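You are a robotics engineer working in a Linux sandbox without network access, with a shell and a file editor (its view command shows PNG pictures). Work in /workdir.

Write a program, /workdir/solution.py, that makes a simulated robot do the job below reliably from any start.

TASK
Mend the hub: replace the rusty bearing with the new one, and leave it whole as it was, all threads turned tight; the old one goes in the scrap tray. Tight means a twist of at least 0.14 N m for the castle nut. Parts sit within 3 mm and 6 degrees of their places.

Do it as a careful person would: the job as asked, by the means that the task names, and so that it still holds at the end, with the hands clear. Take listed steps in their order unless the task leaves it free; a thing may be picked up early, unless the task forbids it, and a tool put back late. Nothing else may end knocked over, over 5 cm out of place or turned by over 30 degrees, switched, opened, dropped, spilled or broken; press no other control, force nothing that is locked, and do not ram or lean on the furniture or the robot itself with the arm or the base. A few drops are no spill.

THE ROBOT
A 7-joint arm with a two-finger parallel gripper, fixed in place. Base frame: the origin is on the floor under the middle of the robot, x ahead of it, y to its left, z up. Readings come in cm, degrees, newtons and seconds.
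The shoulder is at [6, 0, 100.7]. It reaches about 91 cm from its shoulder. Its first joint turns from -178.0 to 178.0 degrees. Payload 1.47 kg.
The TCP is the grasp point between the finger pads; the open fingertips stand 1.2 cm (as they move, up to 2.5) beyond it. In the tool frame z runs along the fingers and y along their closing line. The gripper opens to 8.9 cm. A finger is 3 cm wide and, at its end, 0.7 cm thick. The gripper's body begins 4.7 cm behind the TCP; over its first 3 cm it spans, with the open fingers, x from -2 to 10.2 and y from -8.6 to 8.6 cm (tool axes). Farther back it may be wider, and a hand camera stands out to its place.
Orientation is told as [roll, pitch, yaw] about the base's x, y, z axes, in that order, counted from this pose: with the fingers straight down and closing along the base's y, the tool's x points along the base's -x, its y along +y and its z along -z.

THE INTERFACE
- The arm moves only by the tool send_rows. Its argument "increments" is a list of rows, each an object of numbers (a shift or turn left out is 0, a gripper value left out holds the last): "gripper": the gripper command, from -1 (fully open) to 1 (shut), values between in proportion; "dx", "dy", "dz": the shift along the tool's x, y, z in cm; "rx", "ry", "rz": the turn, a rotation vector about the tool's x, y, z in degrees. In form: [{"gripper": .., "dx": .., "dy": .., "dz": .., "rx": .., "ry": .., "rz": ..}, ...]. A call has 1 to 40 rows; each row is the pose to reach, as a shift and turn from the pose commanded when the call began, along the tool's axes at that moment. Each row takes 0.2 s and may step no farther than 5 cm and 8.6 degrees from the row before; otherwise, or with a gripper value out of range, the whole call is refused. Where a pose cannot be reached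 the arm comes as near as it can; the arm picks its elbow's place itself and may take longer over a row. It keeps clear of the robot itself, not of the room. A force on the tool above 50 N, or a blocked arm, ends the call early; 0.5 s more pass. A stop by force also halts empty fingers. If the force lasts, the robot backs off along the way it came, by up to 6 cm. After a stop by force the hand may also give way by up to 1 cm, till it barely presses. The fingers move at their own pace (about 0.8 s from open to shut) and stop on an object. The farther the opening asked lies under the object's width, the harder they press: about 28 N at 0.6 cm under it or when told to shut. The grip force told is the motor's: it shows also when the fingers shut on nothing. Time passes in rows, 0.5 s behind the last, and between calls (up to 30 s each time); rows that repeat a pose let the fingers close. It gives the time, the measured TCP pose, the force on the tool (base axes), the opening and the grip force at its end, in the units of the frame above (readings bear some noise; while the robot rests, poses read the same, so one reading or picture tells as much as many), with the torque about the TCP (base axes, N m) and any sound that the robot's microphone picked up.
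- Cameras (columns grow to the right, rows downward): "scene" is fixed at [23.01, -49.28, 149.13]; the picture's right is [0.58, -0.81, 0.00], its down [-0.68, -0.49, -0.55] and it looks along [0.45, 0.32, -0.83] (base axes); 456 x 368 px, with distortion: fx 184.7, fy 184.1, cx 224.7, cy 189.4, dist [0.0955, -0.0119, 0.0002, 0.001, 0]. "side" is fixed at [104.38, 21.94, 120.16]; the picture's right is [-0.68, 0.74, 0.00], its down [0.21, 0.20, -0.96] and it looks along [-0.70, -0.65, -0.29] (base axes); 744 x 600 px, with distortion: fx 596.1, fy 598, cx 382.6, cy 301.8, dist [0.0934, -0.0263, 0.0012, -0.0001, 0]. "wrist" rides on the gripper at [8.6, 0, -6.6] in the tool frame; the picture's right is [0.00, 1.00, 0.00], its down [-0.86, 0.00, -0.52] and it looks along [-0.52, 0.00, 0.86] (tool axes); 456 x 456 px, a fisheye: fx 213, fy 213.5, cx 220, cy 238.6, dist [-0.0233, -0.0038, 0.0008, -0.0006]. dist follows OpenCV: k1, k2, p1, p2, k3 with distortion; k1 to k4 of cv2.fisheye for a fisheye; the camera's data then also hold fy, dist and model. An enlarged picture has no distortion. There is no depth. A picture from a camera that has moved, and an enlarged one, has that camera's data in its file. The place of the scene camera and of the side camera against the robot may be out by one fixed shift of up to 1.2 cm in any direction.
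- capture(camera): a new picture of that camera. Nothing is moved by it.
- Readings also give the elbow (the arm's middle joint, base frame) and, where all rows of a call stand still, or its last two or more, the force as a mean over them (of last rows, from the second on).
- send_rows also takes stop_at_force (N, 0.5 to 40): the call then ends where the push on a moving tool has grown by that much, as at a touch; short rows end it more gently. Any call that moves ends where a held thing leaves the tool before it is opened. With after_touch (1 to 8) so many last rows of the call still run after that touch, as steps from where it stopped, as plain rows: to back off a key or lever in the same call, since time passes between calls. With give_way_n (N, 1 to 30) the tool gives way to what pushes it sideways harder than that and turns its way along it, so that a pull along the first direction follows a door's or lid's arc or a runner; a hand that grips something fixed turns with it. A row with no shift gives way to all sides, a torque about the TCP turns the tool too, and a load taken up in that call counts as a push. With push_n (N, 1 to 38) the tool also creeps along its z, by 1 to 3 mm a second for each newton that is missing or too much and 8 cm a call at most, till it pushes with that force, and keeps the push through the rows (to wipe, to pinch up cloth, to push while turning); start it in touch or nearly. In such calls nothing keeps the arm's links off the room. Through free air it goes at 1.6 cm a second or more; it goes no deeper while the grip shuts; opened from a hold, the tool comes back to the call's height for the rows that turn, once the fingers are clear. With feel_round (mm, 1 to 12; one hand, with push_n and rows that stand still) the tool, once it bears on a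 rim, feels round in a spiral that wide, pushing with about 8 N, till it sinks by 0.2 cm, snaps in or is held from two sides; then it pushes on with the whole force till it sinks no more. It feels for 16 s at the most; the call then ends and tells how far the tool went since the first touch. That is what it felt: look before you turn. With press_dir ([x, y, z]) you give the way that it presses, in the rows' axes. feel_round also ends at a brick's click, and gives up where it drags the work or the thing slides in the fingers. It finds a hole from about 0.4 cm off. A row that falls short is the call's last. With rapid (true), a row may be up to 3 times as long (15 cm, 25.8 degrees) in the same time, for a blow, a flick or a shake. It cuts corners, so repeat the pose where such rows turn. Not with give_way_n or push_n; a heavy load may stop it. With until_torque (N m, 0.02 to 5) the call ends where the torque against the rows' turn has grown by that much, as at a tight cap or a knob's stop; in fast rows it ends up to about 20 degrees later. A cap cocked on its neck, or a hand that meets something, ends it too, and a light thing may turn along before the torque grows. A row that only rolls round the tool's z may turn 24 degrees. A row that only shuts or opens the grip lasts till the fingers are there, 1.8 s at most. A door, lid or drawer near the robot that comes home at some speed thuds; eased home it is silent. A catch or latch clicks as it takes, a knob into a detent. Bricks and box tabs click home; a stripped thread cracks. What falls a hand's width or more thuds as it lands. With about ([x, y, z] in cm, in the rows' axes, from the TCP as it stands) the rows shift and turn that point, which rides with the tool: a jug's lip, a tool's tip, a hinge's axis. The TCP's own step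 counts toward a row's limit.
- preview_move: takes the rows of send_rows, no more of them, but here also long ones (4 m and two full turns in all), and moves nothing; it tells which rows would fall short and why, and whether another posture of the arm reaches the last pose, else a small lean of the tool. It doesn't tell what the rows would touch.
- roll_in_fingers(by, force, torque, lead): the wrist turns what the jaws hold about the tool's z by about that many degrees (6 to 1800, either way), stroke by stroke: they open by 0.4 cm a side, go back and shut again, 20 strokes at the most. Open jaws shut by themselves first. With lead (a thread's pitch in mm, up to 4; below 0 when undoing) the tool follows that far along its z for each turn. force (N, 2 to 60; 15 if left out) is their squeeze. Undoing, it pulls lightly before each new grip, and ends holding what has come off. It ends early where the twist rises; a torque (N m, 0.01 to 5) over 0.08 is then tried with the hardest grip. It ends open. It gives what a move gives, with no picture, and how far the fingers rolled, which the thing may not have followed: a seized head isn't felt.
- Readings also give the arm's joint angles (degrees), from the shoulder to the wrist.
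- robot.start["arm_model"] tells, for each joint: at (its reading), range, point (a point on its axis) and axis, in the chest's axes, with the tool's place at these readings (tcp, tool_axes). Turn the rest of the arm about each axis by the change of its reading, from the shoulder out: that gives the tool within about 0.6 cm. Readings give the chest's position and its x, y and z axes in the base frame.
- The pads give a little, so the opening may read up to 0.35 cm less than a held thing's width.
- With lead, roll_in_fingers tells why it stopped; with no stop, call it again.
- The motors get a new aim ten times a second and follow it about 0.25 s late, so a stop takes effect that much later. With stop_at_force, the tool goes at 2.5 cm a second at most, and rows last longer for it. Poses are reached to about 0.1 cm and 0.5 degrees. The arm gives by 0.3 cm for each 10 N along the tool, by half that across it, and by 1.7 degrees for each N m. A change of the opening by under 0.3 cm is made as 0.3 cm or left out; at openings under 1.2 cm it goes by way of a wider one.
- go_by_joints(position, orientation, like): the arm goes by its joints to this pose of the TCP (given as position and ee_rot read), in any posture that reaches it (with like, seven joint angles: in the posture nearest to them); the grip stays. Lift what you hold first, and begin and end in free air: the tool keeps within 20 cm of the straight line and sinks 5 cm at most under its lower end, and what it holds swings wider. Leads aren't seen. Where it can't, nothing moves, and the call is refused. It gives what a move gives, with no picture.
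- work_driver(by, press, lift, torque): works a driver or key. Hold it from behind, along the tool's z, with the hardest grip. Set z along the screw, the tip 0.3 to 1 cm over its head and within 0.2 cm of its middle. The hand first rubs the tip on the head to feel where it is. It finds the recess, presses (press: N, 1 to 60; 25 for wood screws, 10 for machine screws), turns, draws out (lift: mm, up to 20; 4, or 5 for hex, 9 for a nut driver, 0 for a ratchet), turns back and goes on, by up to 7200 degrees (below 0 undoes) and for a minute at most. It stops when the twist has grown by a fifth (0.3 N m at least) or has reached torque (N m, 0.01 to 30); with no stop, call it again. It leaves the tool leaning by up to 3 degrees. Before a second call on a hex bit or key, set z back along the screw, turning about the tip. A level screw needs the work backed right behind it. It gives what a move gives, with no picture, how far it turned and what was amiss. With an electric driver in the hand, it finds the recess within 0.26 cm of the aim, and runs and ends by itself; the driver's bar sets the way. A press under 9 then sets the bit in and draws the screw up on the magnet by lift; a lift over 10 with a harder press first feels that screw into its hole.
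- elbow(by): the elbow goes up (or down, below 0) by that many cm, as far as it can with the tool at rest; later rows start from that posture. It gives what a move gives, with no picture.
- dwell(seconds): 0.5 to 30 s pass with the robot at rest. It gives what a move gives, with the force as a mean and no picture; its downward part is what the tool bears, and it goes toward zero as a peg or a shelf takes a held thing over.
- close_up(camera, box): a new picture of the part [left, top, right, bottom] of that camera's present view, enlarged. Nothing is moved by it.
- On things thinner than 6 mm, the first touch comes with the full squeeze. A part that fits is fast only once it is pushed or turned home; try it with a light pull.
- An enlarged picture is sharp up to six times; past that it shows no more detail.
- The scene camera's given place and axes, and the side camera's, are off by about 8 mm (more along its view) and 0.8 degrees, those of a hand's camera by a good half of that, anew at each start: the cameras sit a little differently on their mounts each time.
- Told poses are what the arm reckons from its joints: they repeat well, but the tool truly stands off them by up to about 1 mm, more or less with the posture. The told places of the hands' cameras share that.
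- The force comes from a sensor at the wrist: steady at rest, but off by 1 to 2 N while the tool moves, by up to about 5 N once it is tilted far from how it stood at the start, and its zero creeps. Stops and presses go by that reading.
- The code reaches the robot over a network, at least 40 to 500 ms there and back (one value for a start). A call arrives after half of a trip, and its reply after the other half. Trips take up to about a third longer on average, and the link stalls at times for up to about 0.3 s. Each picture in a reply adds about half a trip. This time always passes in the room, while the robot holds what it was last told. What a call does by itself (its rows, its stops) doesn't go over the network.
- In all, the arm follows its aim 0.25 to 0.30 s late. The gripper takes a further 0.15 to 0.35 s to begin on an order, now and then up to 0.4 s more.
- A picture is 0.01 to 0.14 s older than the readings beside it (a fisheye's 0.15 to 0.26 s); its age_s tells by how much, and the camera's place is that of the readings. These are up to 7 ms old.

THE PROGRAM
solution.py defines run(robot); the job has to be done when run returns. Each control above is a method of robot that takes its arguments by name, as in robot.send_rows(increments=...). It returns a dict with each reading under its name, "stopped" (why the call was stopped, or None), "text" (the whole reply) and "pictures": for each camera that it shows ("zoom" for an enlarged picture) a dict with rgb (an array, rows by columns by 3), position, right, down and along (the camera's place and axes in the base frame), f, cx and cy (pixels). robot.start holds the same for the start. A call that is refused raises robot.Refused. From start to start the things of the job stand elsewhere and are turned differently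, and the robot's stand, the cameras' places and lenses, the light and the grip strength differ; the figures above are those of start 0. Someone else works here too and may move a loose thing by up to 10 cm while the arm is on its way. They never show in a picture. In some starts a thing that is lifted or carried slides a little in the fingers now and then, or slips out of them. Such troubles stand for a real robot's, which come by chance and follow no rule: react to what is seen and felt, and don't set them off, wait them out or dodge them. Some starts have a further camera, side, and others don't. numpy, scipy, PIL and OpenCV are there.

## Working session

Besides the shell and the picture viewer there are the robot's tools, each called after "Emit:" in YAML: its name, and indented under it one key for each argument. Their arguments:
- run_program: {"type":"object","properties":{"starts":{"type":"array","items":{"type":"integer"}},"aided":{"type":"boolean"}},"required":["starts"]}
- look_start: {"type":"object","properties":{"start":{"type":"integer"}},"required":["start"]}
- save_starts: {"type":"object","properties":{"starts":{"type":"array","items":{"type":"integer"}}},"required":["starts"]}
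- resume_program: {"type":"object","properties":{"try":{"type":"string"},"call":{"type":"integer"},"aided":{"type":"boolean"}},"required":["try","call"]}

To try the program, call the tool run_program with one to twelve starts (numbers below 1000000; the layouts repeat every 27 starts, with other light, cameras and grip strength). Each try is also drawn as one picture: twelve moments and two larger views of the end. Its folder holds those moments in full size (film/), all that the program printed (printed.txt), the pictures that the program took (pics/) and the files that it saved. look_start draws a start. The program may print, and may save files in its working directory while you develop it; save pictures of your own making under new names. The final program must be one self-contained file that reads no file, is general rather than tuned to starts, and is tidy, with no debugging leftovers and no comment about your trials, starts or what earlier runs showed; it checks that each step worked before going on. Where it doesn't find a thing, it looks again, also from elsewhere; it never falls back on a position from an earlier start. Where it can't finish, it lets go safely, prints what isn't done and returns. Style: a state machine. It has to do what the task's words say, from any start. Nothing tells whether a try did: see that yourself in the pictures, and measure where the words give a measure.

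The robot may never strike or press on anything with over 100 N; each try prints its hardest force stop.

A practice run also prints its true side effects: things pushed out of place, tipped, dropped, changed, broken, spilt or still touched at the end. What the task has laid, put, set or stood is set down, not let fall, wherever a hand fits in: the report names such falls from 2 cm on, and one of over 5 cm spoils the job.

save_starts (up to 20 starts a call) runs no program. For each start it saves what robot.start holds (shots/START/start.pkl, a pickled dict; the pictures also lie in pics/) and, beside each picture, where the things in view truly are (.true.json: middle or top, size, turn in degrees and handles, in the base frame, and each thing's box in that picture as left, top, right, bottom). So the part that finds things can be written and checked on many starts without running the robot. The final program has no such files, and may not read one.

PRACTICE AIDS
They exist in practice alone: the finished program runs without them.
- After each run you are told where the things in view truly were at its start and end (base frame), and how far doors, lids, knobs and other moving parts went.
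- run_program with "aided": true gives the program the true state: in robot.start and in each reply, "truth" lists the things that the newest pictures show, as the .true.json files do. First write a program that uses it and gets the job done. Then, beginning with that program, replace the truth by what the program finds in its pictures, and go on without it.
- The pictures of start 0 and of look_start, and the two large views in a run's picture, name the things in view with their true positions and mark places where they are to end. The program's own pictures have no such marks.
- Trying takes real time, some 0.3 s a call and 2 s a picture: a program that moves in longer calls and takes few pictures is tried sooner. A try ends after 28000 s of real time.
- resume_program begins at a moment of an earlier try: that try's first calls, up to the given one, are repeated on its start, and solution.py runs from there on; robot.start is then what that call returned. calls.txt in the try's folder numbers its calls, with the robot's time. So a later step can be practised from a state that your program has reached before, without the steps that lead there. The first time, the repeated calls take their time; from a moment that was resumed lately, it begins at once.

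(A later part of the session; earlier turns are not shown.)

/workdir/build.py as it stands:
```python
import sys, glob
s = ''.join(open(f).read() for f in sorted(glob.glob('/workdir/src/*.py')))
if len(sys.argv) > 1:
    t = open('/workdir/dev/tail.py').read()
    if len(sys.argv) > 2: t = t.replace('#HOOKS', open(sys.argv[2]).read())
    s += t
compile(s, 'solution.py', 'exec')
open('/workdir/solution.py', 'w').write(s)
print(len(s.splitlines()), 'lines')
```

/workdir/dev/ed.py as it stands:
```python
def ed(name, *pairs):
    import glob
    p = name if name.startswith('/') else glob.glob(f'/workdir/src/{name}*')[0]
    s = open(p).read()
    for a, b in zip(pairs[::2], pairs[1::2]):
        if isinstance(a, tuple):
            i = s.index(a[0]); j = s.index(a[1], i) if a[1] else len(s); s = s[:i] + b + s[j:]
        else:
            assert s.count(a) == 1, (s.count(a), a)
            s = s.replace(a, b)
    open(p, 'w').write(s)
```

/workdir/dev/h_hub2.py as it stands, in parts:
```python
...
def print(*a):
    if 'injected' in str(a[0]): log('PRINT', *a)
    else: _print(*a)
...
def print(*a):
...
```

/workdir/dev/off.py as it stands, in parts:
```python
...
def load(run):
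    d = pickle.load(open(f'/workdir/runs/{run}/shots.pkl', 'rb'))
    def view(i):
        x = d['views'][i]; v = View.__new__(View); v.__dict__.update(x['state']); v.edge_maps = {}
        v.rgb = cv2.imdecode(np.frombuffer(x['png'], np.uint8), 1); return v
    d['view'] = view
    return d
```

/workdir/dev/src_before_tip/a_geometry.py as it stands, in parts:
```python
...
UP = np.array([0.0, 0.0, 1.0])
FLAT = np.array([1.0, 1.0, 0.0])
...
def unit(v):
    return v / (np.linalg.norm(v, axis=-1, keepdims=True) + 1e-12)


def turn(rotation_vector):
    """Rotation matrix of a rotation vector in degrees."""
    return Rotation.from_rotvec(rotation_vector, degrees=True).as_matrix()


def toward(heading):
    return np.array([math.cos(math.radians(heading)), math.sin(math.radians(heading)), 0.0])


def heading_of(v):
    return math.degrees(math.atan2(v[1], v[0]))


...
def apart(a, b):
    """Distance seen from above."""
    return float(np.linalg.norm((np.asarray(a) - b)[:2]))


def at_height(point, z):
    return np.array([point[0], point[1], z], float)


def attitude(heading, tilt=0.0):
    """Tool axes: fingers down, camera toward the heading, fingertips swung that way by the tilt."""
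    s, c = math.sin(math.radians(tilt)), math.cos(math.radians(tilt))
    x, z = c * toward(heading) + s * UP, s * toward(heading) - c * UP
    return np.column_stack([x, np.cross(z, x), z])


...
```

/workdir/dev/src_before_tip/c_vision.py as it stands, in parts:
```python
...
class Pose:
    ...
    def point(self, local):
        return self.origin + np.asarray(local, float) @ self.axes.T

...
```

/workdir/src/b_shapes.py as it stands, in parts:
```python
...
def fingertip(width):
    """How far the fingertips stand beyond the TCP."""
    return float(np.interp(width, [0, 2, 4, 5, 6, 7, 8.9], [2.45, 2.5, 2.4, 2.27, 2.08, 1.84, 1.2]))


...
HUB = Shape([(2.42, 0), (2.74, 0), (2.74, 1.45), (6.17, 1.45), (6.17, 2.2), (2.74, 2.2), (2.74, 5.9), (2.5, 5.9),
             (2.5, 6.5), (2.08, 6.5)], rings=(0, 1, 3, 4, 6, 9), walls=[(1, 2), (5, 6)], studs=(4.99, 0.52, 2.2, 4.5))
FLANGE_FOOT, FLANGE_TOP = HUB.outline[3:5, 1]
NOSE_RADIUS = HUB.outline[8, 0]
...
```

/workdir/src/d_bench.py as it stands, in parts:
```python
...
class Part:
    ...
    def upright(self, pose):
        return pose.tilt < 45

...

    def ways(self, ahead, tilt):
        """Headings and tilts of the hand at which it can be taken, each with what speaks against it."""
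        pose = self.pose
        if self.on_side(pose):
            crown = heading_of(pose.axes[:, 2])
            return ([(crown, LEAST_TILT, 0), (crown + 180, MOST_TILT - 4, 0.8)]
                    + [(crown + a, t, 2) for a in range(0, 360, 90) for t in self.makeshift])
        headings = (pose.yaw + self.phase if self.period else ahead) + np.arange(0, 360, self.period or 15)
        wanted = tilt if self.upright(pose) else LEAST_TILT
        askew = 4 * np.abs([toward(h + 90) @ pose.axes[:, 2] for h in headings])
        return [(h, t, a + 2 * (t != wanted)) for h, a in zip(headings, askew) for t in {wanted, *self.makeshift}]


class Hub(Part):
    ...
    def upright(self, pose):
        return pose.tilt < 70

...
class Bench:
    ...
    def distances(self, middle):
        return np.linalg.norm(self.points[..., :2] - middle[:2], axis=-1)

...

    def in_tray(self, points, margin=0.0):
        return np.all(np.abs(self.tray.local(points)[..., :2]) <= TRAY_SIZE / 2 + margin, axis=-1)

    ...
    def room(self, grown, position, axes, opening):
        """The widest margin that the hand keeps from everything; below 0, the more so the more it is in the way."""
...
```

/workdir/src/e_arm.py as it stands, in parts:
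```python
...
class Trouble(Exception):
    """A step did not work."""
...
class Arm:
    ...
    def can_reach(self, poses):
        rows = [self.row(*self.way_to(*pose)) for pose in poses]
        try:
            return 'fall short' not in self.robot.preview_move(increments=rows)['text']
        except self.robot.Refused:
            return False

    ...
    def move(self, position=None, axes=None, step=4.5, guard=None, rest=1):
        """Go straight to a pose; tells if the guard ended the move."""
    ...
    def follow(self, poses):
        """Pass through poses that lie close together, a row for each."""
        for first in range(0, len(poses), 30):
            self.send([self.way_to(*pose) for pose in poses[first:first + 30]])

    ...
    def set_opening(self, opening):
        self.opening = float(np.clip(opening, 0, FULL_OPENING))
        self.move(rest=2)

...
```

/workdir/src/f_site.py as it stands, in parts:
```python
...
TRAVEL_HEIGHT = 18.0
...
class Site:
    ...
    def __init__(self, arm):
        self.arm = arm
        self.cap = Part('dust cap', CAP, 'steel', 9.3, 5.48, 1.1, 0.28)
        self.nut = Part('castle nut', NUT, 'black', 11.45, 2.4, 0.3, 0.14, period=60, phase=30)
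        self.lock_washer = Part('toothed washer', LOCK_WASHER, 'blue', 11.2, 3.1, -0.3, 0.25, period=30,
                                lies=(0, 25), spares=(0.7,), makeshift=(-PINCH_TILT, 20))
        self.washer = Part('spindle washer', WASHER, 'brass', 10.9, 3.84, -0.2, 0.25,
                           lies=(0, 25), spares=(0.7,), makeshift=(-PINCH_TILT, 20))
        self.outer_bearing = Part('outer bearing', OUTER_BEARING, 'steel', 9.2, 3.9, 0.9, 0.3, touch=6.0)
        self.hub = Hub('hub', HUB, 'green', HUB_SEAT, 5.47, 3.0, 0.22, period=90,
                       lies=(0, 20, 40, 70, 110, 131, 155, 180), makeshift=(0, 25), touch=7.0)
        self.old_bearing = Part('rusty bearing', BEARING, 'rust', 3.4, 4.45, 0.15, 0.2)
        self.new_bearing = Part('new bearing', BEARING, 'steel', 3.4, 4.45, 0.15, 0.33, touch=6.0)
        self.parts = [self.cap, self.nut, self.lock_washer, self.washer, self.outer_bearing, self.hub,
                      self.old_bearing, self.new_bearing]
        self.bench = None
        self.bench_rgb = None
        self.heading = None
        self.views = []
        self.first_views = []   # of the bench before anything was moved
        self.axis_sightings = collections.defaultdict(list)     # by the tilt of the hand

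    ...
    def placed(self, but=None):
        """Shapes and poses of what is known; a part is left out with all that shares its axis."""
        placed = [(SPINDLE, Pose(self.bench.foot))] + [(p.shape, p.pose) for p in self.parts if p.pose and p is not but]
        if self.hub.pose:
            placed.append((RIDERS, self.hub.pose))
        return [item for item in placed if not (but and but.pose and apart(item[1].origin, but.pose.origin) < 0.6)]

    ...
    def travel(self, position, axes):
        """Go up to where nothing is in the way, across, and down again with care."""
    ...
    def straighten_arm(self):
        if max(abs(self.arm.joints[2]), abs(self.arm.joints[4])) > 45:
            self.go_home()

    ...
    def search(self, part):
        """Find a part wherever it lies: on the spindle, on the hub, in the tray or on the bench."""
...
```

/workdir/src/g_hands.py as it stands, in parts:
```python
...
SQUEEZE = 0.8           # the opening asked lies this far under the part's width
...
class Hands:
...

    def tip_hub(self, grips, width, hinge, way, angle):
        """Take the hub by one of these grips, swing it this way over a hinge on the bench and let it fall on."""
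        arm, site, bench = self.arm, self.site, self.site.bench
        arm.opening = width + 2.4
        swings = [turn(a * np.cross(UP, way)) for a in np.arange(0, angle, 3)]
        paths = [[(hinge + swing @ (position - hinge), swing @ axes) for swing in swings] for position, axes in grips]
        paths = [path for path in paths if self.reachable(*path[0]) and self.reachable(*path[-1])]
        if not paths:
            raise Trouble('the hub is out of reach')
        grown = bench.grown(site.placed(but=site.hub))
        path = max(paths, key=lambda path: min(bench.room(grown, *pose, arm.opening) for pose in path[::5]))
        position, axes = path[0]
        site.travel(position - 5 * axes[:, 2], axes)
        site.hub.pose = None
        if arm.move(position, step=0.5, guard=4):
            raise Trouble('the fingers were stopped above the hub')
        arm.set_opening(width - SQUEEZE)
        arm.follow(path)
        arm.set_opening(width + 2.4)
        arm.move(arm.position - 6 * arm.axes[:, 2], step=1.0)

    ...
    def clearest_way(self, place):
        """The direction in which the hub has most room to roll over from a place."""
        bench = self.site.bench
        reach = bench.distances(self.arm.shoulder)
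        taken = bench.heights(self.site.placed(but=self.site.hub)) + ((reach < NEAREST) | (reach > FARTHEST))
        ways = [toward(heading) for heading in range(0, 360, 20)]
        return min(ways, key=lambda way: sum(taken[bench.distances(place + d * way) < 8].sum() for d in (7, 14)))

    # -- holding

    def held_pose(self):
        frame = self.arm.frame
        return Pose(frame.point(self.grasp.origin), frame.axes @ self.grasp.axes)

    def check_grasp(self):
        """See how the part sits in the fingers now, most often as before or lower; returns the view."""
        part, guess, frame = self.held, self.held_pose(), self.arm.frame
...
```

View /workdir/pics/s.png

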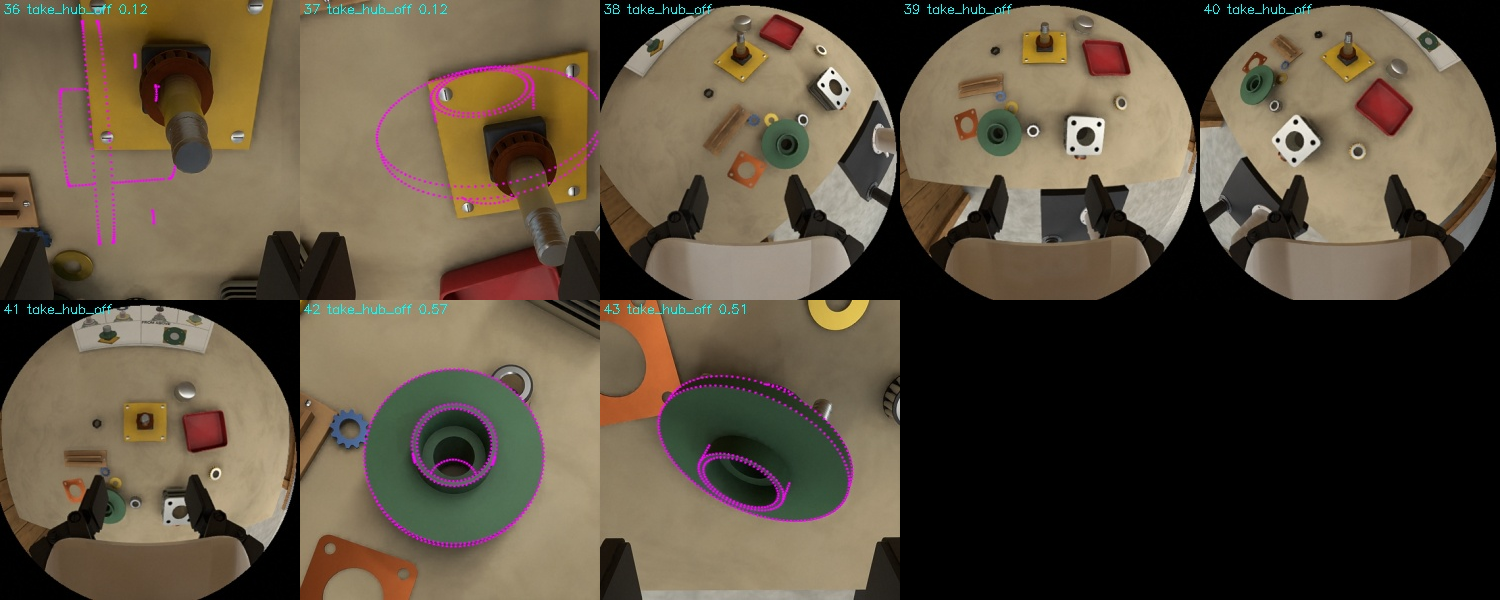

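```bash
cd /workdir/dev; cat > /tmp/e.py <<'E'
from ed import ed
ed('g_',
("    def tip_hub(self", "    # -- holding"),
'''    # -- a hub that has fallen over

    def right_hub(self):
        """Tip it from its nose onto its side, and from there onto its foot."""
        site, hub = self.site, self.site.hub
        for _ in range(4):
            if hub.pose is None:
                site.search(hub)
            pose, axis = hub.pose, hub.pose.axes[:, 2]
            if hub.upright(pose):
                return
            site.straighten_arm()
            if pose.tilt > 160:
                way = self.clearest_way(pose.origin)
                hinge = pose.point(HUB.height * UP) + NOSE_RADIUS * way
                self.tip_hub([(pose.origin + 1.3 * UP, attitude(heading_of(-way)))], hub.width, hinge, way, 44)
                hub.last_seen = hinge + 1.5 * way
            else:
                way, rim = -unit(FLAT * axis), unit(UP - axis[2] * axis)
                hinge = pose.point(FLANGE_TOP * UP) - HUB.radius * rim
                if not site.bench.seen_bare(hinge + 13 * way):
                    raise Trouble('the hub would be tipped off the bench')
                self.tip_hub(hub.flange_grips(rim), FLANGE_TOP - FLANGE_FOOT, hinge, way, pose.tilt - 62)
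                hub.last_seen = hinge + HUB.radius * way
        raise Trouble('the hub cannot be set upright')

    def clearest_way(self, place):
        """The direction in which it has room to roll over from a place; across the arm is the easiest."""
        bench = self.site.bench
        heights, outward = bench.heights(self.site.placed(but=self.site.hub)), unit(place - self.arm.shoulder)

        def drawback(way):
            in_the_way = sum(heights[bench.distances(place + step * way) < 8].mean() for step in (7, 14))
            return in_the_way + apart(place + 10 * way, bench.foot) / 20 + abs(way @ outward) / 2

        return min((toward(heading) for heading in range(0, 360, 20)), key=drawback)

    def tip_hub(self, grips, width, hinge, way, angle):
        """Take it by one of these grips, swing it this way over a hinge on the bench and let it fall on."""
        arm, site, bench = self.arm, self.site, self.site.bench
        arm.opening = width + 2.4
        swings = [turn(a * np.cross(UP, way)) for a in np.arange(0, angle, 3)]
        grown = bench.grown(site.placed(but=site.hub))
        paths = [[(hinge + swing @ (position - hinge), swing @ axes) for swing in swings] for position, axes in grips]
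        paths.sort(key=lambda path: -min(bench.room(grown, *pose, arm.opening) for pose in path[::5]))
        for path in paths:
            position, axes = path[0]
            above = at_height(position, bench.z + TRAVEL_HEIGHT), attitude(heading_of(axes[:, 0]))
            before = position - 4 * axes[:, 2], axes
            if arm.can_reach([above, before, *path[::5], path[-1]]):
                break
        else:
            raise Trouble('the hub is out of reach')
        site.travel(*above)
        site.hub.pose = None
        if arm.move(*before, step=0.5, guard=7) or arm.move(position, step=0.5, guard=4):
            raise Trouble('the fingers were stopped above the hub')
        arm.set_opening(width - SQUEEZE)
        arm.follow(path)
        arm.set_opening(width + 2.4)
        arm.move(arm.position - 5 * arm.axes[:, 2], step=1.0)

''')
ed('d_',
'''    def ways(self, ahead, tilt):
        return super().ways(ahead, tilt) if self.upright(self.pose) else []
''',
'''    def ways(self, ahead, tilt):
        ways = super().ways(ahead, tilt) if self.upright(self.pose) else []
        return [(h, t, drawback + 12 * (1 + attitude(h, t)[:, 2] @ self.pose.axes[:, 2])) for h, t, drawback in ways]

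    def flange_grips(self, rim):
        """Poses of the hand that take the flange by its faces, between the studs and toward this side of its rim."""
        pose, axis = self.pose, self.pose.axes[:, 2]
        spokes = [pose.axes @ toward(a) for a in range(0, 360, 90)]
        tips = [pose.point((FLANGE_FOOT + FLANGE_TOP) / 2 * UP) + 4.1 * spoke for spoke in spokes if spoke @ rim > 0.6]
        backs = [turn(lean * axis) @ rim for lean in (0, 30, -30)]
        return [(tip + fingertip(0) * back, np.column_stack([np.cross(back, y), y, -back]))
                for back in backs for tip in tips for y in (axis, -axis)]
''',
'''    def in_tray(self, points, margin=0.0):
''',
'''    def seen_bare(self, place):
        """Whether the bench goes on around a place: beyond its edge, nothing shows bare bench."""
        return np.mean(self.clutter[self.distances(place) < 4] < 8) > 0.9

    def in_tray(self, points, margin=0.0):
''')
ed('f_', "makeshift=(0, 25), touch=7.0)", "makeshift=(0, 25, 52), touch=7.0)")
E
PYTHONPATH=. python /tmp/e.py; cd ..; python build.py dev dev/h_hub2.py; python - <<'E'
import pickle, numpy as np
for r in ('057_start20','057_start6','050_start118'):
    d=pickle.load(open(f'runs/{r}/shots.pkl','rb'))
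    h=d['heights']; f=d['foot']
    print(r, f.round(), [ (int(f[0]-44+i*0.5), int(h[i,88+28])) for i in range(0,36,4)])
E
```

```text
1980 lines
057_start20 [63. 20. 74.] [(18, 28), (20, 0), (22, 0), (24, 0), (26, 0), (28, 0), (30, 0), (32, 0), (34, 0)]
057_start6 [63. 30. 74.] [(18, 28), (20, 0), (22, 0), (24, 0), (26, 0), (28, 0), (30, 0), (32, 1), (34, 1)]
050_start118 [ 66. -30.  74.] [(21, 0), (23, 0), (25, 0), (27, 0), (29, 0), (31, 0), (33, 0), (35, 4), (37, 6)]
```

```bash
cd /workdir; ls; wc -l src/*; cat build.py; ls dev
```

```text
build.py
dev
pics
runs
shots
solution.py
src
start0
   72 src/a_geometry.py
  156 src/b_shapes.py
  253 src/c_vision.py
  184 src/d_bench.py
  183 src/e_arm.py
  344 src/f_site.py
  433 src/g_hands.py
  205 src/h_job.py
 1830 total
import sys, glob
s = ''.join(open(f).read() for f in sorted(glob.glob('/workdir/src/*.py')))
if len(sys.argv) > 1:
    t = open('/workdir/dev/tail.py').read()
    if len(sys.argv) > 2: t = t.replace('#HOOKS', open(sys.argv[2]).read())
    s += t
compile(s, 'solution.py', 'exec')
open('/workdir/solution.py', 'w').write(s)
print(len(s.splitlines()), 'lines')
E.pkl
cam.py
collect.py
core.py
ed.py
h_back.py
h_drops.py
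h_hub.py
h_hub2.py
h_p.py
h_pinch.py
h_tamp.py
hack17.py
hack19.py
hack20.py
lg.sh
lib0.py
lib1.py
mont.py
mounts.py
off.py
pr.sh
scores.py
sheet.py
show.py
slips.py
src_before_tip
t1.py
t10.py
t11.py
t12.py
t13.py
t14.py
t15.py
t16.py
t2.py
t3.py
t4.py
t5.py
t6.py
t7.py
t8.py
t9.py
tail.py
tips.sh
```

```bash
cd /workdir; cat src/h_job*; 
```

```text
# --------------------------------------------------------------------- job

ATTEMPTS = 8
PINCH_ATTEMPTS = 24     # a washer that lies flat gives the pads little hold
NUT_TORQUE = 0.25       # N m; the task asks for at least 0.14
NUT_REST = 12.4         # height at which the nut meets its thread
CAP_PUSH = 25.0


class Job:
    """The state machine. A state checks its own work and names the next; after a trouble it runs again."""

    STEPS = {'find_hub': 'finding the hub',
             'map_bench': 'finding the tray and the new bearing',
             'take_cap_off': 'taking the dust cap off',
             'take_nut_off': 'unscrewing the castle nut',
             'take_hub_off': 'lifting the hub off',
             'scrap_old_bearing': 'laying the rusty bearing in the scrap tray',
             'seat_new_bearing': 'seating the new bearing',
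             'put_hub_on': 'putting the hub back',
             'complete_stack': 'putting the outer bearing and the washers back',
             'start_nut': 'putting the castle nut back',
             'tighten_nut': 'tightening the castle nut',
             'press_cap_on': 'pressing the dust cap on',
             'finish': 'making sure that the rusty bearing is still in the tray'}

    def __init__(self, robot):
        self.robot = robot
        self.arm = Arm(robot)
        self.site = Site(self.arm)
        self.hands = Hands(self.arm, self.site)

    def run(self):
        state, failures = 'find_hub', collections.Counter()
        while state != 'done':
            try:
                state = getattr(self, state)()
            except (Trouble, self.robot.Refused) as trouble:
                print(f'Trouble with {self.STEPS[state]}: {trouble}')
                failures[state] += 1
                self.recover(trouble)
                if failures[state] == (PINCH_ATTEMPTS if state == 'complete_stack' else ATTEMPTS):
                    steps = list(self.STEPS.values())
                    print('Not done: ' + '; '.join(steps[steps.index(self.STEPS[state]):]))
                    return
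        print('The hub is mended.')

    def recover(self, trouble):
        if isinstance(trouble, Slipped):
            self.hands.lose()
        if self.site.bench:
            try:
                self.hands.let_go()
                self.site.go_home()
            except (Trouble, self.robot.Refused) as further:
                print(f'Trouble with getting clear: {further}')

    def put_aside(self, part):
        self.hands.fetch(part, leeway=ANY_TILT)
        self.hands.park()
        if part.pose is None:
            raise Trouble(f'the {part.name} is not where it was set down')

    def put_on(self, part, tilt=0.0, leeway=5):
        """Lay a loose part on its seat, unless it has found its way there already."""
        site, hands = self.site, self.hands
        if part.pose is None:
            site.search(part)
        if not site.seated(part):
            site.see_axis(tilt)
            hands.fetch(part, tilt, leeway)
            hands.mount(site.bench.foot, part.seat)
            pose = hands.release()
            if tilt == FOOT_TILT:
                site.go_home()
            site.look_from_above(part, site.seat_pose(part, pose.yaw))
        if not site.seated(part):
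            raise Trouble(f'the {part.name} is not on its seat')

    def see_washers(self):
        """Look for the washers on the spindle; tells if both are seated."""
        site, washers = self.site, (self.site.washer, self.site.lock_washer)
        for part in washers:
            if part.pose is None or site.on_spindle(part):
                site.look_from_above(part, site.seat_pose(part))
        return all(map(site.seated, washers))

    def find_hub(self):
        self.site.find_hub()
        self.site.calibrate()
        return 'map_bench'

    def map_bench(self):
        site = self.site
        site.survey(keep=True)
        if site.bench.tray is None:
            site.survey(FURTHER_POSES, keep=True)
        if site.bench.tray is None:
            raise Trouble('the scrap tray was not found')
        site.comb(site.new_bearing)
        site.first_views = list(site.views)
        return 'take_cap_off'

    def take_cap_off(self):
        self.put_aside(self.site.cap)
        return 'take_nut_off'

    def take_nut_off(self):
        self.put_aside(self.site.nut)
        return 'take_hub_off'

    def take_hub_off(self):
        site = self.site
        self.put_aside(site.hub)
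        site.note(site.old_bearing, site.seat_pose(site.old_bearing))
        return 'scrap_old_bearing'

    def scrap_old_bearing(self):
        site, hands, old = self.site, self.hands, self.site.old_bearing
        if old.pose is None:
            site.search(old)
        site.see_tray_again()
        if not site.bench.in_tray(old.pose.origin):
            hands.fetch(old, leeway=ANY_TILT)
            hands.set_down([site.bench.tray.point([along, 0, TRAY_FLOOR]) for along in (0, 1.5, -1.5)])
            site.see_tray_again()
        if old.pose is None or not site.bench.in_tray(old.pose.origin):
            raise Trouble(f'the {old.name} is not seen in the tray')
        return 'seat_new_bearing'

    def seat_new_bearing(self):
        self.put_on(self.site.new_bearing, FOOT_TILT)
        return 'put_hub_on'

    def put_hub_on(self):
        self.put_on(self.site.hub)
        return 'complete_stack'

    def complete_stack(self):
        """The outer bearing and the washers ride on with the hub; one that fell off is put back by itself."""
        site = self.site
        if not self.see_washers():
            self.hands.tamp()
            self.see_washers()
        if not site.seated(site.washer):
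            for part in filter(site.on_spindle, (site.lock_washer, site.washer)):
                self.put_aside(part)
            self.put_on(site.outer_bearing, leeway=ANY_TILT)
            self.put_on(site.washer, PINCH_TILT, ANY_TILT)
        self.put_on(site.lock_washer, PINCH_TILT, ANY_TILT)
        return 'start_nut'

    def start_nut(self):
        site, hands, nut = self.site, self.hands, self.site.nut
        if nut.pose is None:
            site.search(nut)
        if not site.on_spindle(nut):
            site.see_axis()
            hands.fetch(nut)
            hands.mount(site.bench.foot, NUT_REST)
            self.arm.roll(by=360, force=20, torque=NUT_TORQUE, lead=THREAD_PITCH, calls=1)
            nut.pose = hands.release()
        return 'tighten_nut'

    def tighten_nut(self):
        site, arm, nut = self.site, self.arm, self.site.nut
        if not site.look_from_above(nut, site.seat_pose(nut).moved(np.r_[0.4 * UP, 0, 0, 0])):
            return 'start_nut'
        self.hands.straddle(nut)
        reason = arm.roll(by=1800, force=20, torque=NUT_TORQUE, lead=THREAD_PITCH)
        arm.move(self.hands.hover(arm.position), step=2.0)
        site.look_from_above(nut, site.seat_pose(nut))
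        if 'rose to the torque' not in reason or not site.seated(nut):
            raise Trouble(f'the {nut.name} is not tight on its seat: {reason}')
        return 'press_cap_on'

    def press_cap_on(self):
        site, arm, hands, cap = self.site, self.arm, self.hands, self.site.cap
        if cap.pose is None:
            site.search(cap)
        if apart(cap.pose.origin, site.bench.foot) < HUB.radius:    # an earlier attempt left it on the hub
            self.put_aside(cap)
        site.see_axis()
        axis = site.hub.pose.origin if site.look(site.hub, site.seat_pose(site.hub, site.heading)) else site.bench.foot
        hands.fetch(cap)
        hands.mount(axis, cap.seat)
        arm.move(arm.position - 2 * UP, step=0.1, guard=CAP_PUSH)
        clicked = 'snap' in arm.reply['text']
        hands.release()
        site.look_from_above(cap, site.seat_pose(cap))
        if not (clicked and site.seated(cap)):
            raise Trouble(f'the {cap.name} has not clicked home')
        return 'finish'

    def finish(self):
        site, old = self.site, self.site.old_bearing
        if old.pose:
            site.look_from_above(old, old.pose)
        self.scrap_old_bearing()
        site.go_home()
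        return 'done'


def run(robot):
    Job(robot).run()
```

```bash
cd /workdir; cat src/g_hands*
```

```text
# ---------------------------------------------------------------- handling

FOOT_TILT = 52.0        # only a slanted hand gets down to the spindle's foot
CLEARANCE = 1.5         # between a carried part and what it passes over
LEAST_OBSTACLE = 3.5    # a carried part clears this height anywhere
ANY_TILT = 90
SQUEEZE = 0.8           # the opening asked lies this far under the part's width
MOUNT_STAGES = (13.6, 10.6, 8.0, 5.9, 4.7)
WASHER_STAGES = (8.0, 5.9)  # the hub's heights just before the spindle's tip meets its washers

Way = collections.namedtuple('Way', 'heading tilt spare')


class Hands:
    """Takes parts, carries them and sets them down."""

    def __init__(self, arm, site):
        self.arm, self.site = arm, site
        self.held = None
        self.grasp = None       # the held part's pose in the tool's frame
        self.failed_ways = []

    # -- taking

    def ways(self, part, tilt):
        """The ways to take the part; on the spindle there is only one."""
        site = self.site
        if not site.on_spindle(part):
            return part.ways(site.heading, tilt)
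        heading = min((way[0] for way in part.ways(site.heading, 0)), key=lambda h: abs(wrap(h - site.heading)))
        return [(heading, FOOT_TILT if part.shape is BEARING else 0, 0)]

    def choose_way(self, part, tilt):
        site, bench = self.site, self.site.bench
        grown = bench.grown(site.placed(but=part))
        rated = []
        for heading, slant, drawback in self.ways(part, tilt):
            position, axes = part.grip_pose(part.pose, heading, slant)
            drawback += abs(wrap(heading - site.heading)) / 150 * (1 + max(slant, 0) / 25)
            drawback += sum(2 * np.allclose(axes, a, atol=0.3) + np.allclose(axes[2], a[2], atol=0.1)
                            for p, a in self.failed_ways if apart(position, p) < 2)
            for spare in part.spares:
                room = bench.room(grown, position, axes, part.span(part.pose, heading) + spare)
                rated.append((drawback - room - 0.7 * spare, Way(heading, slant, spare), position, axes))
        unreachable = set()
        for _, way, position, axes in sorted(rated, key=lambda rating: rating[0])[:60]:
            if way[:2] not in unreachable and self.reachable(position, axes):
                return way
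            unreachable.add(way[:2])
        raise Trouble(f'the {part.name} is out of reach')

    def reachable(self, position, axes):
        return self.arm.can_reach([(at_height(position, self.site.bench.z + TRAVEL_HEIGHT), axes), (position, axes)])

    def hover(self, position):
        return at_height(position, min(position[2] + 7, self.site.bench.z + TRAVEL_HEIGHT))

    def aim_at(self, part, tilt):
        """Hover over the part until a look bears out the way in which it is to be taken."""
        arm, site = self.arm, self.site
        if part.pose is None:
            site.search(part)
        if site.on_spindle(part) and part is not site.cap:
            site.see_axis(FOOT_TILT if part.shape is BEARING else 0.0)
        way = self.choose_way(part, tilt)
        for _ in range(4):
            position, axes = part.grip_pose(part.pose, *way[:2])
            arm.opening = min(part.span(part.pose, way.heading) + way.spare, FULL_OPENING)
            site.travel(self.hover(position), axes)
            if site.look(part, part.pose):
                headings = (heading for heading, _, _ in self.ways(part, tilt))
                way = way._replace(heading=min(headings, key=lambda heading: abs(wrap(heading - way.heading))))
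            else:
                site.search(part)
                way = self.choose_way(part, tilt)
            position, axes = part.grip_pose(part.pose, *way[:2])
            if apart(position, arm.position) < 0.9 and np.allclose(axes, arm.axes, atol=0.12):
                return way
        raise Trouble(f'the {part.name} does not stay where it is seen')

    def straddle(self, part, tilt=0.0):
        """Bring the open fingers round the part; returns the width at which they will meet it."""
        arm = self.arm
        way = self.aim_at(part, tilt)
        position, axes = part.grip_pose(part.pose, *way[:2])
        width = part.grip_width(part.pose, way.heading)
        arm.opening = min(part.span(part.pose, way.heading) + way.spare, FULL_OPENING)
        arm.move(at_height(position, arm.position[2]), axes)
        arm.trim()
        if not arm.sink(position[2], guard=3):
            arm.trim()
        elif arm.position[2] > position[2] + 0.45 - min(part.grip_height, 0):
            self.failed_ways.append((position, axes))
            raise Trouble(f'the fingers were stopped above the {part.name}')
        elif part.thin:     # fingers that do not press on the ground ride over it
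            arm.move(arm.position - 0.4 * UP)
        else:
            arm.move(arm.position + (0.03 + (fingertip(width) - fingertip(arm.opening)) * -axes[2, 2]) * UP)
        return width

    def pick(self, part, tilt=0.0):
        """Take the part, unscrewing it if it is the nut on its thread, and lift it clear."""
        arm, site = self.arm, self.site
        width = self.straddle(part, tilt)
        if part is site.nut and site.on_spindle(part):
            grasp = part.resting(0, np.zeros(3), part.phase)
            grasp = Pose([0, 0, arm.frame.local(part.pose.origin)[2]], attitude(0).T @ grasp.axes)
            reason = arm.roll(by=-1800, force=30, torque=0.5, lead=-THREAD_PITCH)
            if 'still held' not in reason:
                raise Trouble(f'the {part.name} did not come off: {reason}')
        else:
            grasp = Pose(arm.frame.local(part.pose.origin), arm.frame.axes.T @ part.pose.axes)
        arm.set_opening(width - SQUEEZE)
        if abs(arm.hand[2] - width) > 0.45:
            self.failed_ways.append((arm.position, arm.axes))
            raise Trouble(f'the fingers did not close on the {part.name}')
        self.held, self.grasp, arm.held_width, part.pose = part, self.squared(part, grasp), arm.hand[2], None
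        self.lift()

    @staticmethod
    def squared(part, grasp):
        """The grasp after the closing pads have centred the part and squared it up."""
        axis = grasp.axes[:, 2]
        square = unit(axis * ([1, 0, 1] if abs(axis[1]) < 0.7 else [0, 1, 0]))
        axes = turn(np.degrees(np.cross(axis, square))) @ grasp.axes
        return Pose(part.middle(grasp) * [1, 0, 1] - part.shape.height / 2 * axes[:, 2], axes)

    def fetch(self, part, tilt=0.0, leeway=5):
        """Get the part into the hand upright and at this tilt, setting it down in between as often as that takes."""
        if part is self.site.hub:
            self.right_hub()
        for _ in range(6):
            self.pick(part, tilt)
            upright = (attitude(0, self.levelling_tilt()) @ self.grasp.axes)[2, 2] > 0.99
            if upright and abs(self.levelling_tilt() - tilt) < leeway:
                return
            self.park(tilt)
        raise Trouble(f'the {part.name} cannot be set upright')

    # -- a hub that has fallen over

    def right_hub(self):
        """Tip it from its nose onto its side, and from there onto its foot."""
        site, hub = self.site, self.site.hub
        for _ in range(4):
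            if hub.pose is None:
                site.search(hub)
            pose, axis = hub.pose, hub.pose.axes[:, 2]
            if hub.upright(pose):
                return
            site.straighten_arm()
            if pose.tilt > 160:
                way = self.clearest_way(pose.origin)
                hinge = pose.point(HUB.height * UP) + NOSE_RADIUS * way
                self.tip_hub([(pose.origin + 1.3 * UP, attitude(heading_of(-way)))], hub.width, hinge, way, 44)
                hub.last_seen = hinge + 1.5 * way
            else:
                way, rim = -unit(FLAT * axis), unit(UP - axis[2] * axis)
                hinge = pose.point(FLANGE_TOP * UP) - HUB.radius * rim
                if not site.bench.seen_bare(hinge + 13 * way):
                    raise Trouble('the hub would be tipped off the bench')
                self.tip_hub(hub.flange_grips(rim), FLANGE_TOP - FLANGE_FOOT, hinge, way, pose.tilt - 62)
                hub.last_seen = hinge + HUB.radius * way
        raise Trouble('the hub cannot be set upright')

    def clearest_way(self, place):
        """The direction in which it has room to roll over from a place; across the arm is the easiest."""
        bench = self.site.bench
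        heights, outward = bench.heights(self.site.placed(but=self.site.hub)), unit(place - self.arm.shoulder)

        def drawback(way):
            in_the_way = sum(heights[bench.distances(place + step * way) < 8].mean() for step in (7, 14))
            return in_the_way + apart(place + 10 * way, bench.foot) / 20 + abs(way @ outward) / 2

        return min((toward(heading) for heading in range(0, 360, 20)), key=drawback)

    def tip_hub(self, grips, width, hinge, way, angle):
        """Take it by one of these grips, swing it this way over a hinge on the bench and let it fall on."""
        arm, site, bench = self.arm, self.site, self.site.bench
        arm.opening = width + 2.4
        swings = [turn(a * np.cross(UP, way)) for a in np.arange(0, angle, 3)]
        grown = bench.grown(site.placed(but=site.hub))
        paths = [[(hinge + swing @ (position - hinge), swing @ axes) for swing in swings] for position, axes in grips]
        paths.sort(key=lambda path: -min(bench.room(grown, *pose, arm.opening) for pose in path[::5]))
        for path in paths:
            position, axes = path[0]
            above = at_height(position, bench.z + TRAVEL_HEIGHT), attitude(heading_of(axes[:, 0]))
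            before = position - 4 * axes[:, 2], axes
            if arm.can_reach([above, before, *path[::5], path[-1]]):
                break
        else:
            raise Trouble('the hub is out of reach')
        site.travel(*above)
        site.hub.pose = None
        if arm.move(*before, step=0.5, guard=7) or arm.move(position, step=0.5, guard=4):
            raise Trouble('the fingers were stopped above the hub')
        arm.set_opening(width - SQUEEZE)
        arm.follow(path)
        arm.set_opening(width + 2.4)
        arm.move(arm.position - 5 * arm.axes[:, 2], step=1.0)

    # -- holding

    def held_pose(self):
        frame = self.arm.frame
        return Pose(frame.point(self.grasp.origin), frame.axes @ self.grasp.axes)

    def check_grasp(self):
        """See how the part sits in the fingers now, most often as before or lower; returns the view."""
        part, guess, frame = self.held, self.held_pose(), self.arm.frame
        x, y, z = frame.axes.T
        view = self.arm.close_view(part.middle(guess), part.shape.radius + 1.5)
        small = slides(0.08 * y) + (spins(4 * guess.axes[:, 2]) if part.period else [])
        others = [(SPINDLE, Pose(self.site.bench.foot))]
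        best = fit([view], part.shape, guess, slides(0.8 * UP) + small, others)
        for reach, swing, gain in ((0.3, 0, 1.03), (1.5, 0, 1.03), (0.4, 8, 1.12)):
            pose = fit([view], part.shape, best, slides(reach * x, reach * z) + spins(swing * y) + small, others)
            if pose.score > best.score * (1.25 if part is self.site.nut else gain):
                best = pose
        if best.score >= part.least_score:
            self.grasp = Pose(frame.local(best.origin), frame.axes.T @ best.axes)
        return view

    def passing_heights(self, poses):
        """For each pose, the lowest height of the TCP at which hand and held part clear what is below."""
        bench = self.site.bench
        tops = bench.z + CLEARANCE + np.clip(bench.grown(self.site.placed())[-1], LEAST_OBSTACLE, SPINDLE.height)
        load = self.grasp.point(np.vstack([self.held.shape.hull, np.zeros(3)]))
        body = np.vstack([hand_points(round(self.arm.held_width, 1)), load])
        return np.array([(tops[bench.cells(position + body @ axes.T)] - body @ axes[2]).max()
                         for position, axes in poses])

    def lift(self):
        """Raise the held part until it is clear of its surroundings."""
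        arm = self.arm
        for _ in range(3):
            height = self.passing_heights([(arm.position, arm.axes)])[0]
            if height < arm.position[2] + 0.25:
                break
            arm.move(at_height(arm.position, height), step=2.0)
            self.check_grasp()

    def carry(self, position, axes):
        """Take the held part to above a pose, slowly and no higher than need be: a slip then does little harm."""
        arm = self.arm
        shift, spin = arm.way_to(at_height(position, arm.position[2]), axes)
        shares = np.linspace(0, 1, math.ceil(max(np.linalg.norm(shift), np.linalg.norm(spin) / 5)) + 2)
        poses = [(arm.position + arm.axes @ (share * shift), arm.axes @ turn(share * spin)) for share in shares]
        heights = self.passing_heights(poses)
        heights[0] = max(heights[0], arm.position[2])
        heights = np.minimum(np.maximum.accumulate(heights), np.maximum.accumulate(heights[::-1])[::-1])
        steps = np.arange(len(poses))
        heights = (heights - 1.5 * np.maximum(np.abs(steps[:, None] - steps) - 1, 0)).max(1)
        if heights[0] > arm.position[2] + 0.5:
            arm.move(at_height(arm.position, heights[0]), step=2.0)
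        arm.follow([(at_height(position, height), axes) for (position, axes), height in zip(poses, heights)])

    def levelling_tilt(self, least=LEAST_TILT, most=MOST_TILT):
        """The tilt of the hand that brings the held part nearest to upright; its present one if that will do."""
        best = max(np.arange(least, most + 0.1, 0.5), key=lambda t: (attitude(0, t) @ self.grasp.axes)[2, 2])
        present = round(math.degrees(math.asin(self.arm.axes[2, 0])))
        return present if abs(best - present) < 2 and least <= present <= most else best

    def hand_pose(self, place, heading, tilt):
        """Where the hand is when the held part stands on the place."""
        axes = attitude(heading, tilt)
        pose = Pose(axes @ self.grasp.origin, axes @ self.grasp.axes)
        return place - at_height(self.held.middle(pose), self.held.lowest(pose)), axes

    # -- setting down

    def descend(self, place, heading, stages, tilts=(LEAST_TILT, MOST_TILT)):
        """Lower the held part onto a place, aiming anew at each stage's height; tells how far above it touched."""
        arm, bench, part = self.arm, self.site.bench, self.held

        def aim(point):
            return self.hand_pose(point, heading, self.levelling_tilt(*tilts))

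        self.carry(*aim(place))
        for stage in stages:
            if arm.sink(aim(at_height(place, bench.z + stage))[0][2], part.touch, slow=1.2):
                break
            place = self.see_through_bore(self.check_grasp(), place)
            arm.move(*aim(at_height(place - self.washers_offset(place, stage), bench.z + stage)))
            arm.trim()
        else:
            arm.sink(aim(place)[0][2] - 0.8, part.touch, slow=2.0)
        self.check_grasp()
        return part.lowest(self.held_pose()) - place[2]

    def release(self):
        """Open the fingers and draw them off; returns the pose in which the part was left."""
        arm, part, pose = self.arm, self.held, self.held_pose()
        opening, arm.held_width, self.held = arm.held_width + 1.4, None, None
        part.last_seen = pose.origin
        arm.set_opening(opening)
        if pose.tilt > 12:  # it may fall toward the hand
            arm.move(arm.position - 2 * part.shape.radius * arm.axes[:, 2], step=1.0)
        arm.move(self.hover(arm.position), step=2.0)
        return pose

    def free_spots(self, part):
        """Bare places for the part, the best first: near the hub, and out of the slanted hand's way."""
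        site, bench = self.site, self.site.bench
        taken = bench.heights(site.placed(but=part)) > 0
        goals = [site.seat_pose(site.new_bearing), site.new_bearing.pose, bench.tray]
        for goal in filter(None, goals if part is not site.new_bearing else []):
            pose = site.new_bearing.grip_pose(Pose(goal.origin), site.heading, FOOT_TILT)
            taken |= bench.underside(*pose, 6.5) < part.shape.height + 2.5
        if part is not site.hub and site.on_spindle(site.hub):
            for spot in self.free_spots(site.hub)[:1]:
                taken |= bench.distances(spot) < HUB.radius + 1
        clear = cv2.distanceTransform((~taken).astype(np.uint8), cv2.DIST_L2, 5) * bench.CELL - part.shape.radius
        reach = bench.distances(self.arm.shoulder)
        cost = bench.distances(bench.foot) - 5 * np.minimum(clear, 3.5)
        cost[(clear < 0.5) | (reach < NEAREST + 3) | (reach > FARTHEST) | (bench.distances(bench.foot) > 38)] = np.inf
        spots = []
        while np.isfinite(cost.min()) and len(spots) < 40:
            spots.append(bench.points[np.unravel_index(np.argmin(cost), cost.shape)])
            cost[bench.distances(spots[-1]) < 3] = np.inf
        return spots

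    def choose_place(self, places, tilts):
        """The first place and heading with room for the hand at these tilts, else the roomiest."""
        site, part = self.site, self.held
        grown = site.bench.grown(site.placed())
        rated = []
        for rank, place in enumerate(places):
            for turned in (0, 30, -30, 60, -60, 90, -90) if max(tilts) > 20 else (0,):
                heading = site.heading + turned
                poses = [self.hand_pose(place, heading, tilts[0])]
                poses += [part.grip_pose(Pose(place), heading, tilt) for tilt in tilts[1:]]
                room = min(site.bench.room(grown, *pose, part.width + 1.6) for pose in poses)
                rated.append((rank / 30 + abs(turned) / 150 - room, place, heading, poses))
        for _ in range(2):
            for _, place, heading, poses in sorted(rated, key=lambda rating: rating[0])[:40]:
                if all(self.reachable(*pose) for pose in poses):
                    return place, heading
            self.untwist()
        raise Trouble(f'there is no place for the {part.name}')

    def set_down(self, places, next_tilt=0.0):
        """Set the held part on one of the places, as near upright as the hand can turn it, and look at it."""
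        site, part = self.site, self.held
        place, heading = self.choose_place(places, (self.levelling_tilt(), next_tilt))
        if self.descend(place, heading, [place[2] - site.bench.z + 3.5]) > 1.3:
            site.bench.clutter[site.bench.distances(place) < part.shape.radius + 1] = TRAY_RIM
            raise Trouble(f'something is under the {part.name}')
        pose = self.release()
        if pose.tilt < 12:
            site.look(part, Pose(at_height(pose.origin, place[2]), turn(pose.yaw * UP)))
        site.straighten_arm()

    def park(self, next_tilt=0.0):
        self.set_down(self.free_spots(self.held), next_tilt)

    def see_through_bore(self, view, place):
        """The place, moved onto the spindle's tip if that shows clearly through the held bearing."""
        bench = self.site.bench
        if self.held is not self.site.new_bearing or apart(place, bench.foot) > 1:
            return place
        pose = fit([view], SPINDLE, Pose(at_height(place, bench.z)), level(0.4), [(BEARING, self.held_pose())])
        return at_height(pose.origin, place[2]) if pose.score > 0.45 else place

    def washers_offset(self, place, stage):
        """How far the washers that ride in the held hub lie off its axis, when they are next to be threaded."""
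        site, hub = self.site, self.held_pose()
        if self.held is not site.hub or stage not in WASHER_STAGES or apart(place, site.bench.foot) > 1:
            return 0
        view = self.arm.close_view(hub.point(RIDERS.height * UP), 2.8)
        seen = []
        for part in (site.washer, site.lock_washer):
            guess = Pose(hub.point((part.seat - HUB_SEAT) * UP), hub.axes)
            pose = fit_turned([view], part.shape, guess, level(0.45), part.period)
            if pose.score >= part.least_score:
                seen.append(pose.origin - site.hub.middle(hub))
        return np.clip(FLAT * np.mean(seen, axis=0), -0.25, 0.25) if seen else 0

    def untwist(self):
        """Put the arm in its usual posture, unless it holds the hub, whose loose washers must stay level."""
        if self.held is not self.site.hub:
            self.site.go_home()

    def mount(self, axis, rest):
        """Lower the held part on this axis until it comes to rest at this height, and keep hold of it."""
        site, part = self.site, self.held
        place, heading, tilts = at_height(axis, site.bench.z + rest), site.heading, (LEAST_TILT, MOST_TILT)
        if part is site.hub:
            heading += wrap(heading_of(self.arm.axes[:, 0]) - self.held_pose().yaw, part.period)
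        elif part is site.nut:
            tilts = (0, 0)
        elif part.shape is BEARING:
            tilts = (FOOT_TILT - 3, MOST_TILT)
        if not self.reachable(*self.hand_pose(place, heading, self.levelling_tilt(*tilts))):
            self.untwist()
        stages = [stage for stage in MOUNT_STAGES if stage > rest + 0.6]
        for _ in range(2):
            if self.descend(place, heading, stages, tilts) < 0.5:
                return
            self.lift()
        raise Trouble(f'the {part.name} does not go down on the spindle')

    def tamp(self):
        """Run the fingertips down beside the thread: that levels a washer which hangs askew on it."""
        arm, site = self.arm, self.site
        arm.opening = 2.2
        for turned in (0, 60):
            site.travel(site.bench.foot + TRAVEL_HEIGHT * UP, attitude(site.heading + turned))
            arm.trim()
            arm.sink(site.bench.z + site.nut.seat + 0.2 + fingertip(arm.opening), guard=8, slow=2.5)

    def lose(self):
        """Note that the held part is gone."""
        self.held.last_seen = self.held_pose().origin
        self.held = self.arm.held_width = None

    def let_go(self):
        """Leave the hand empty, open and clear of everything."""
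        arm = self.arm
        if self.held:
            try:
                self.lift()
                self.park()
            except Slipped:
                self.lose()
            except (Trouble, arm.robot.Refused):
                if self.held:
                    arm.sink(self.site.bench.z, self.held.touch)
                    self.release()
        arm.set_opening(arm.hand[2] + 1.2)
        arm.move(at_height(arm.position, max(arm.position[2], self.site.bench.z + TRAVEL_HEIGHT)), step=2.0)
```

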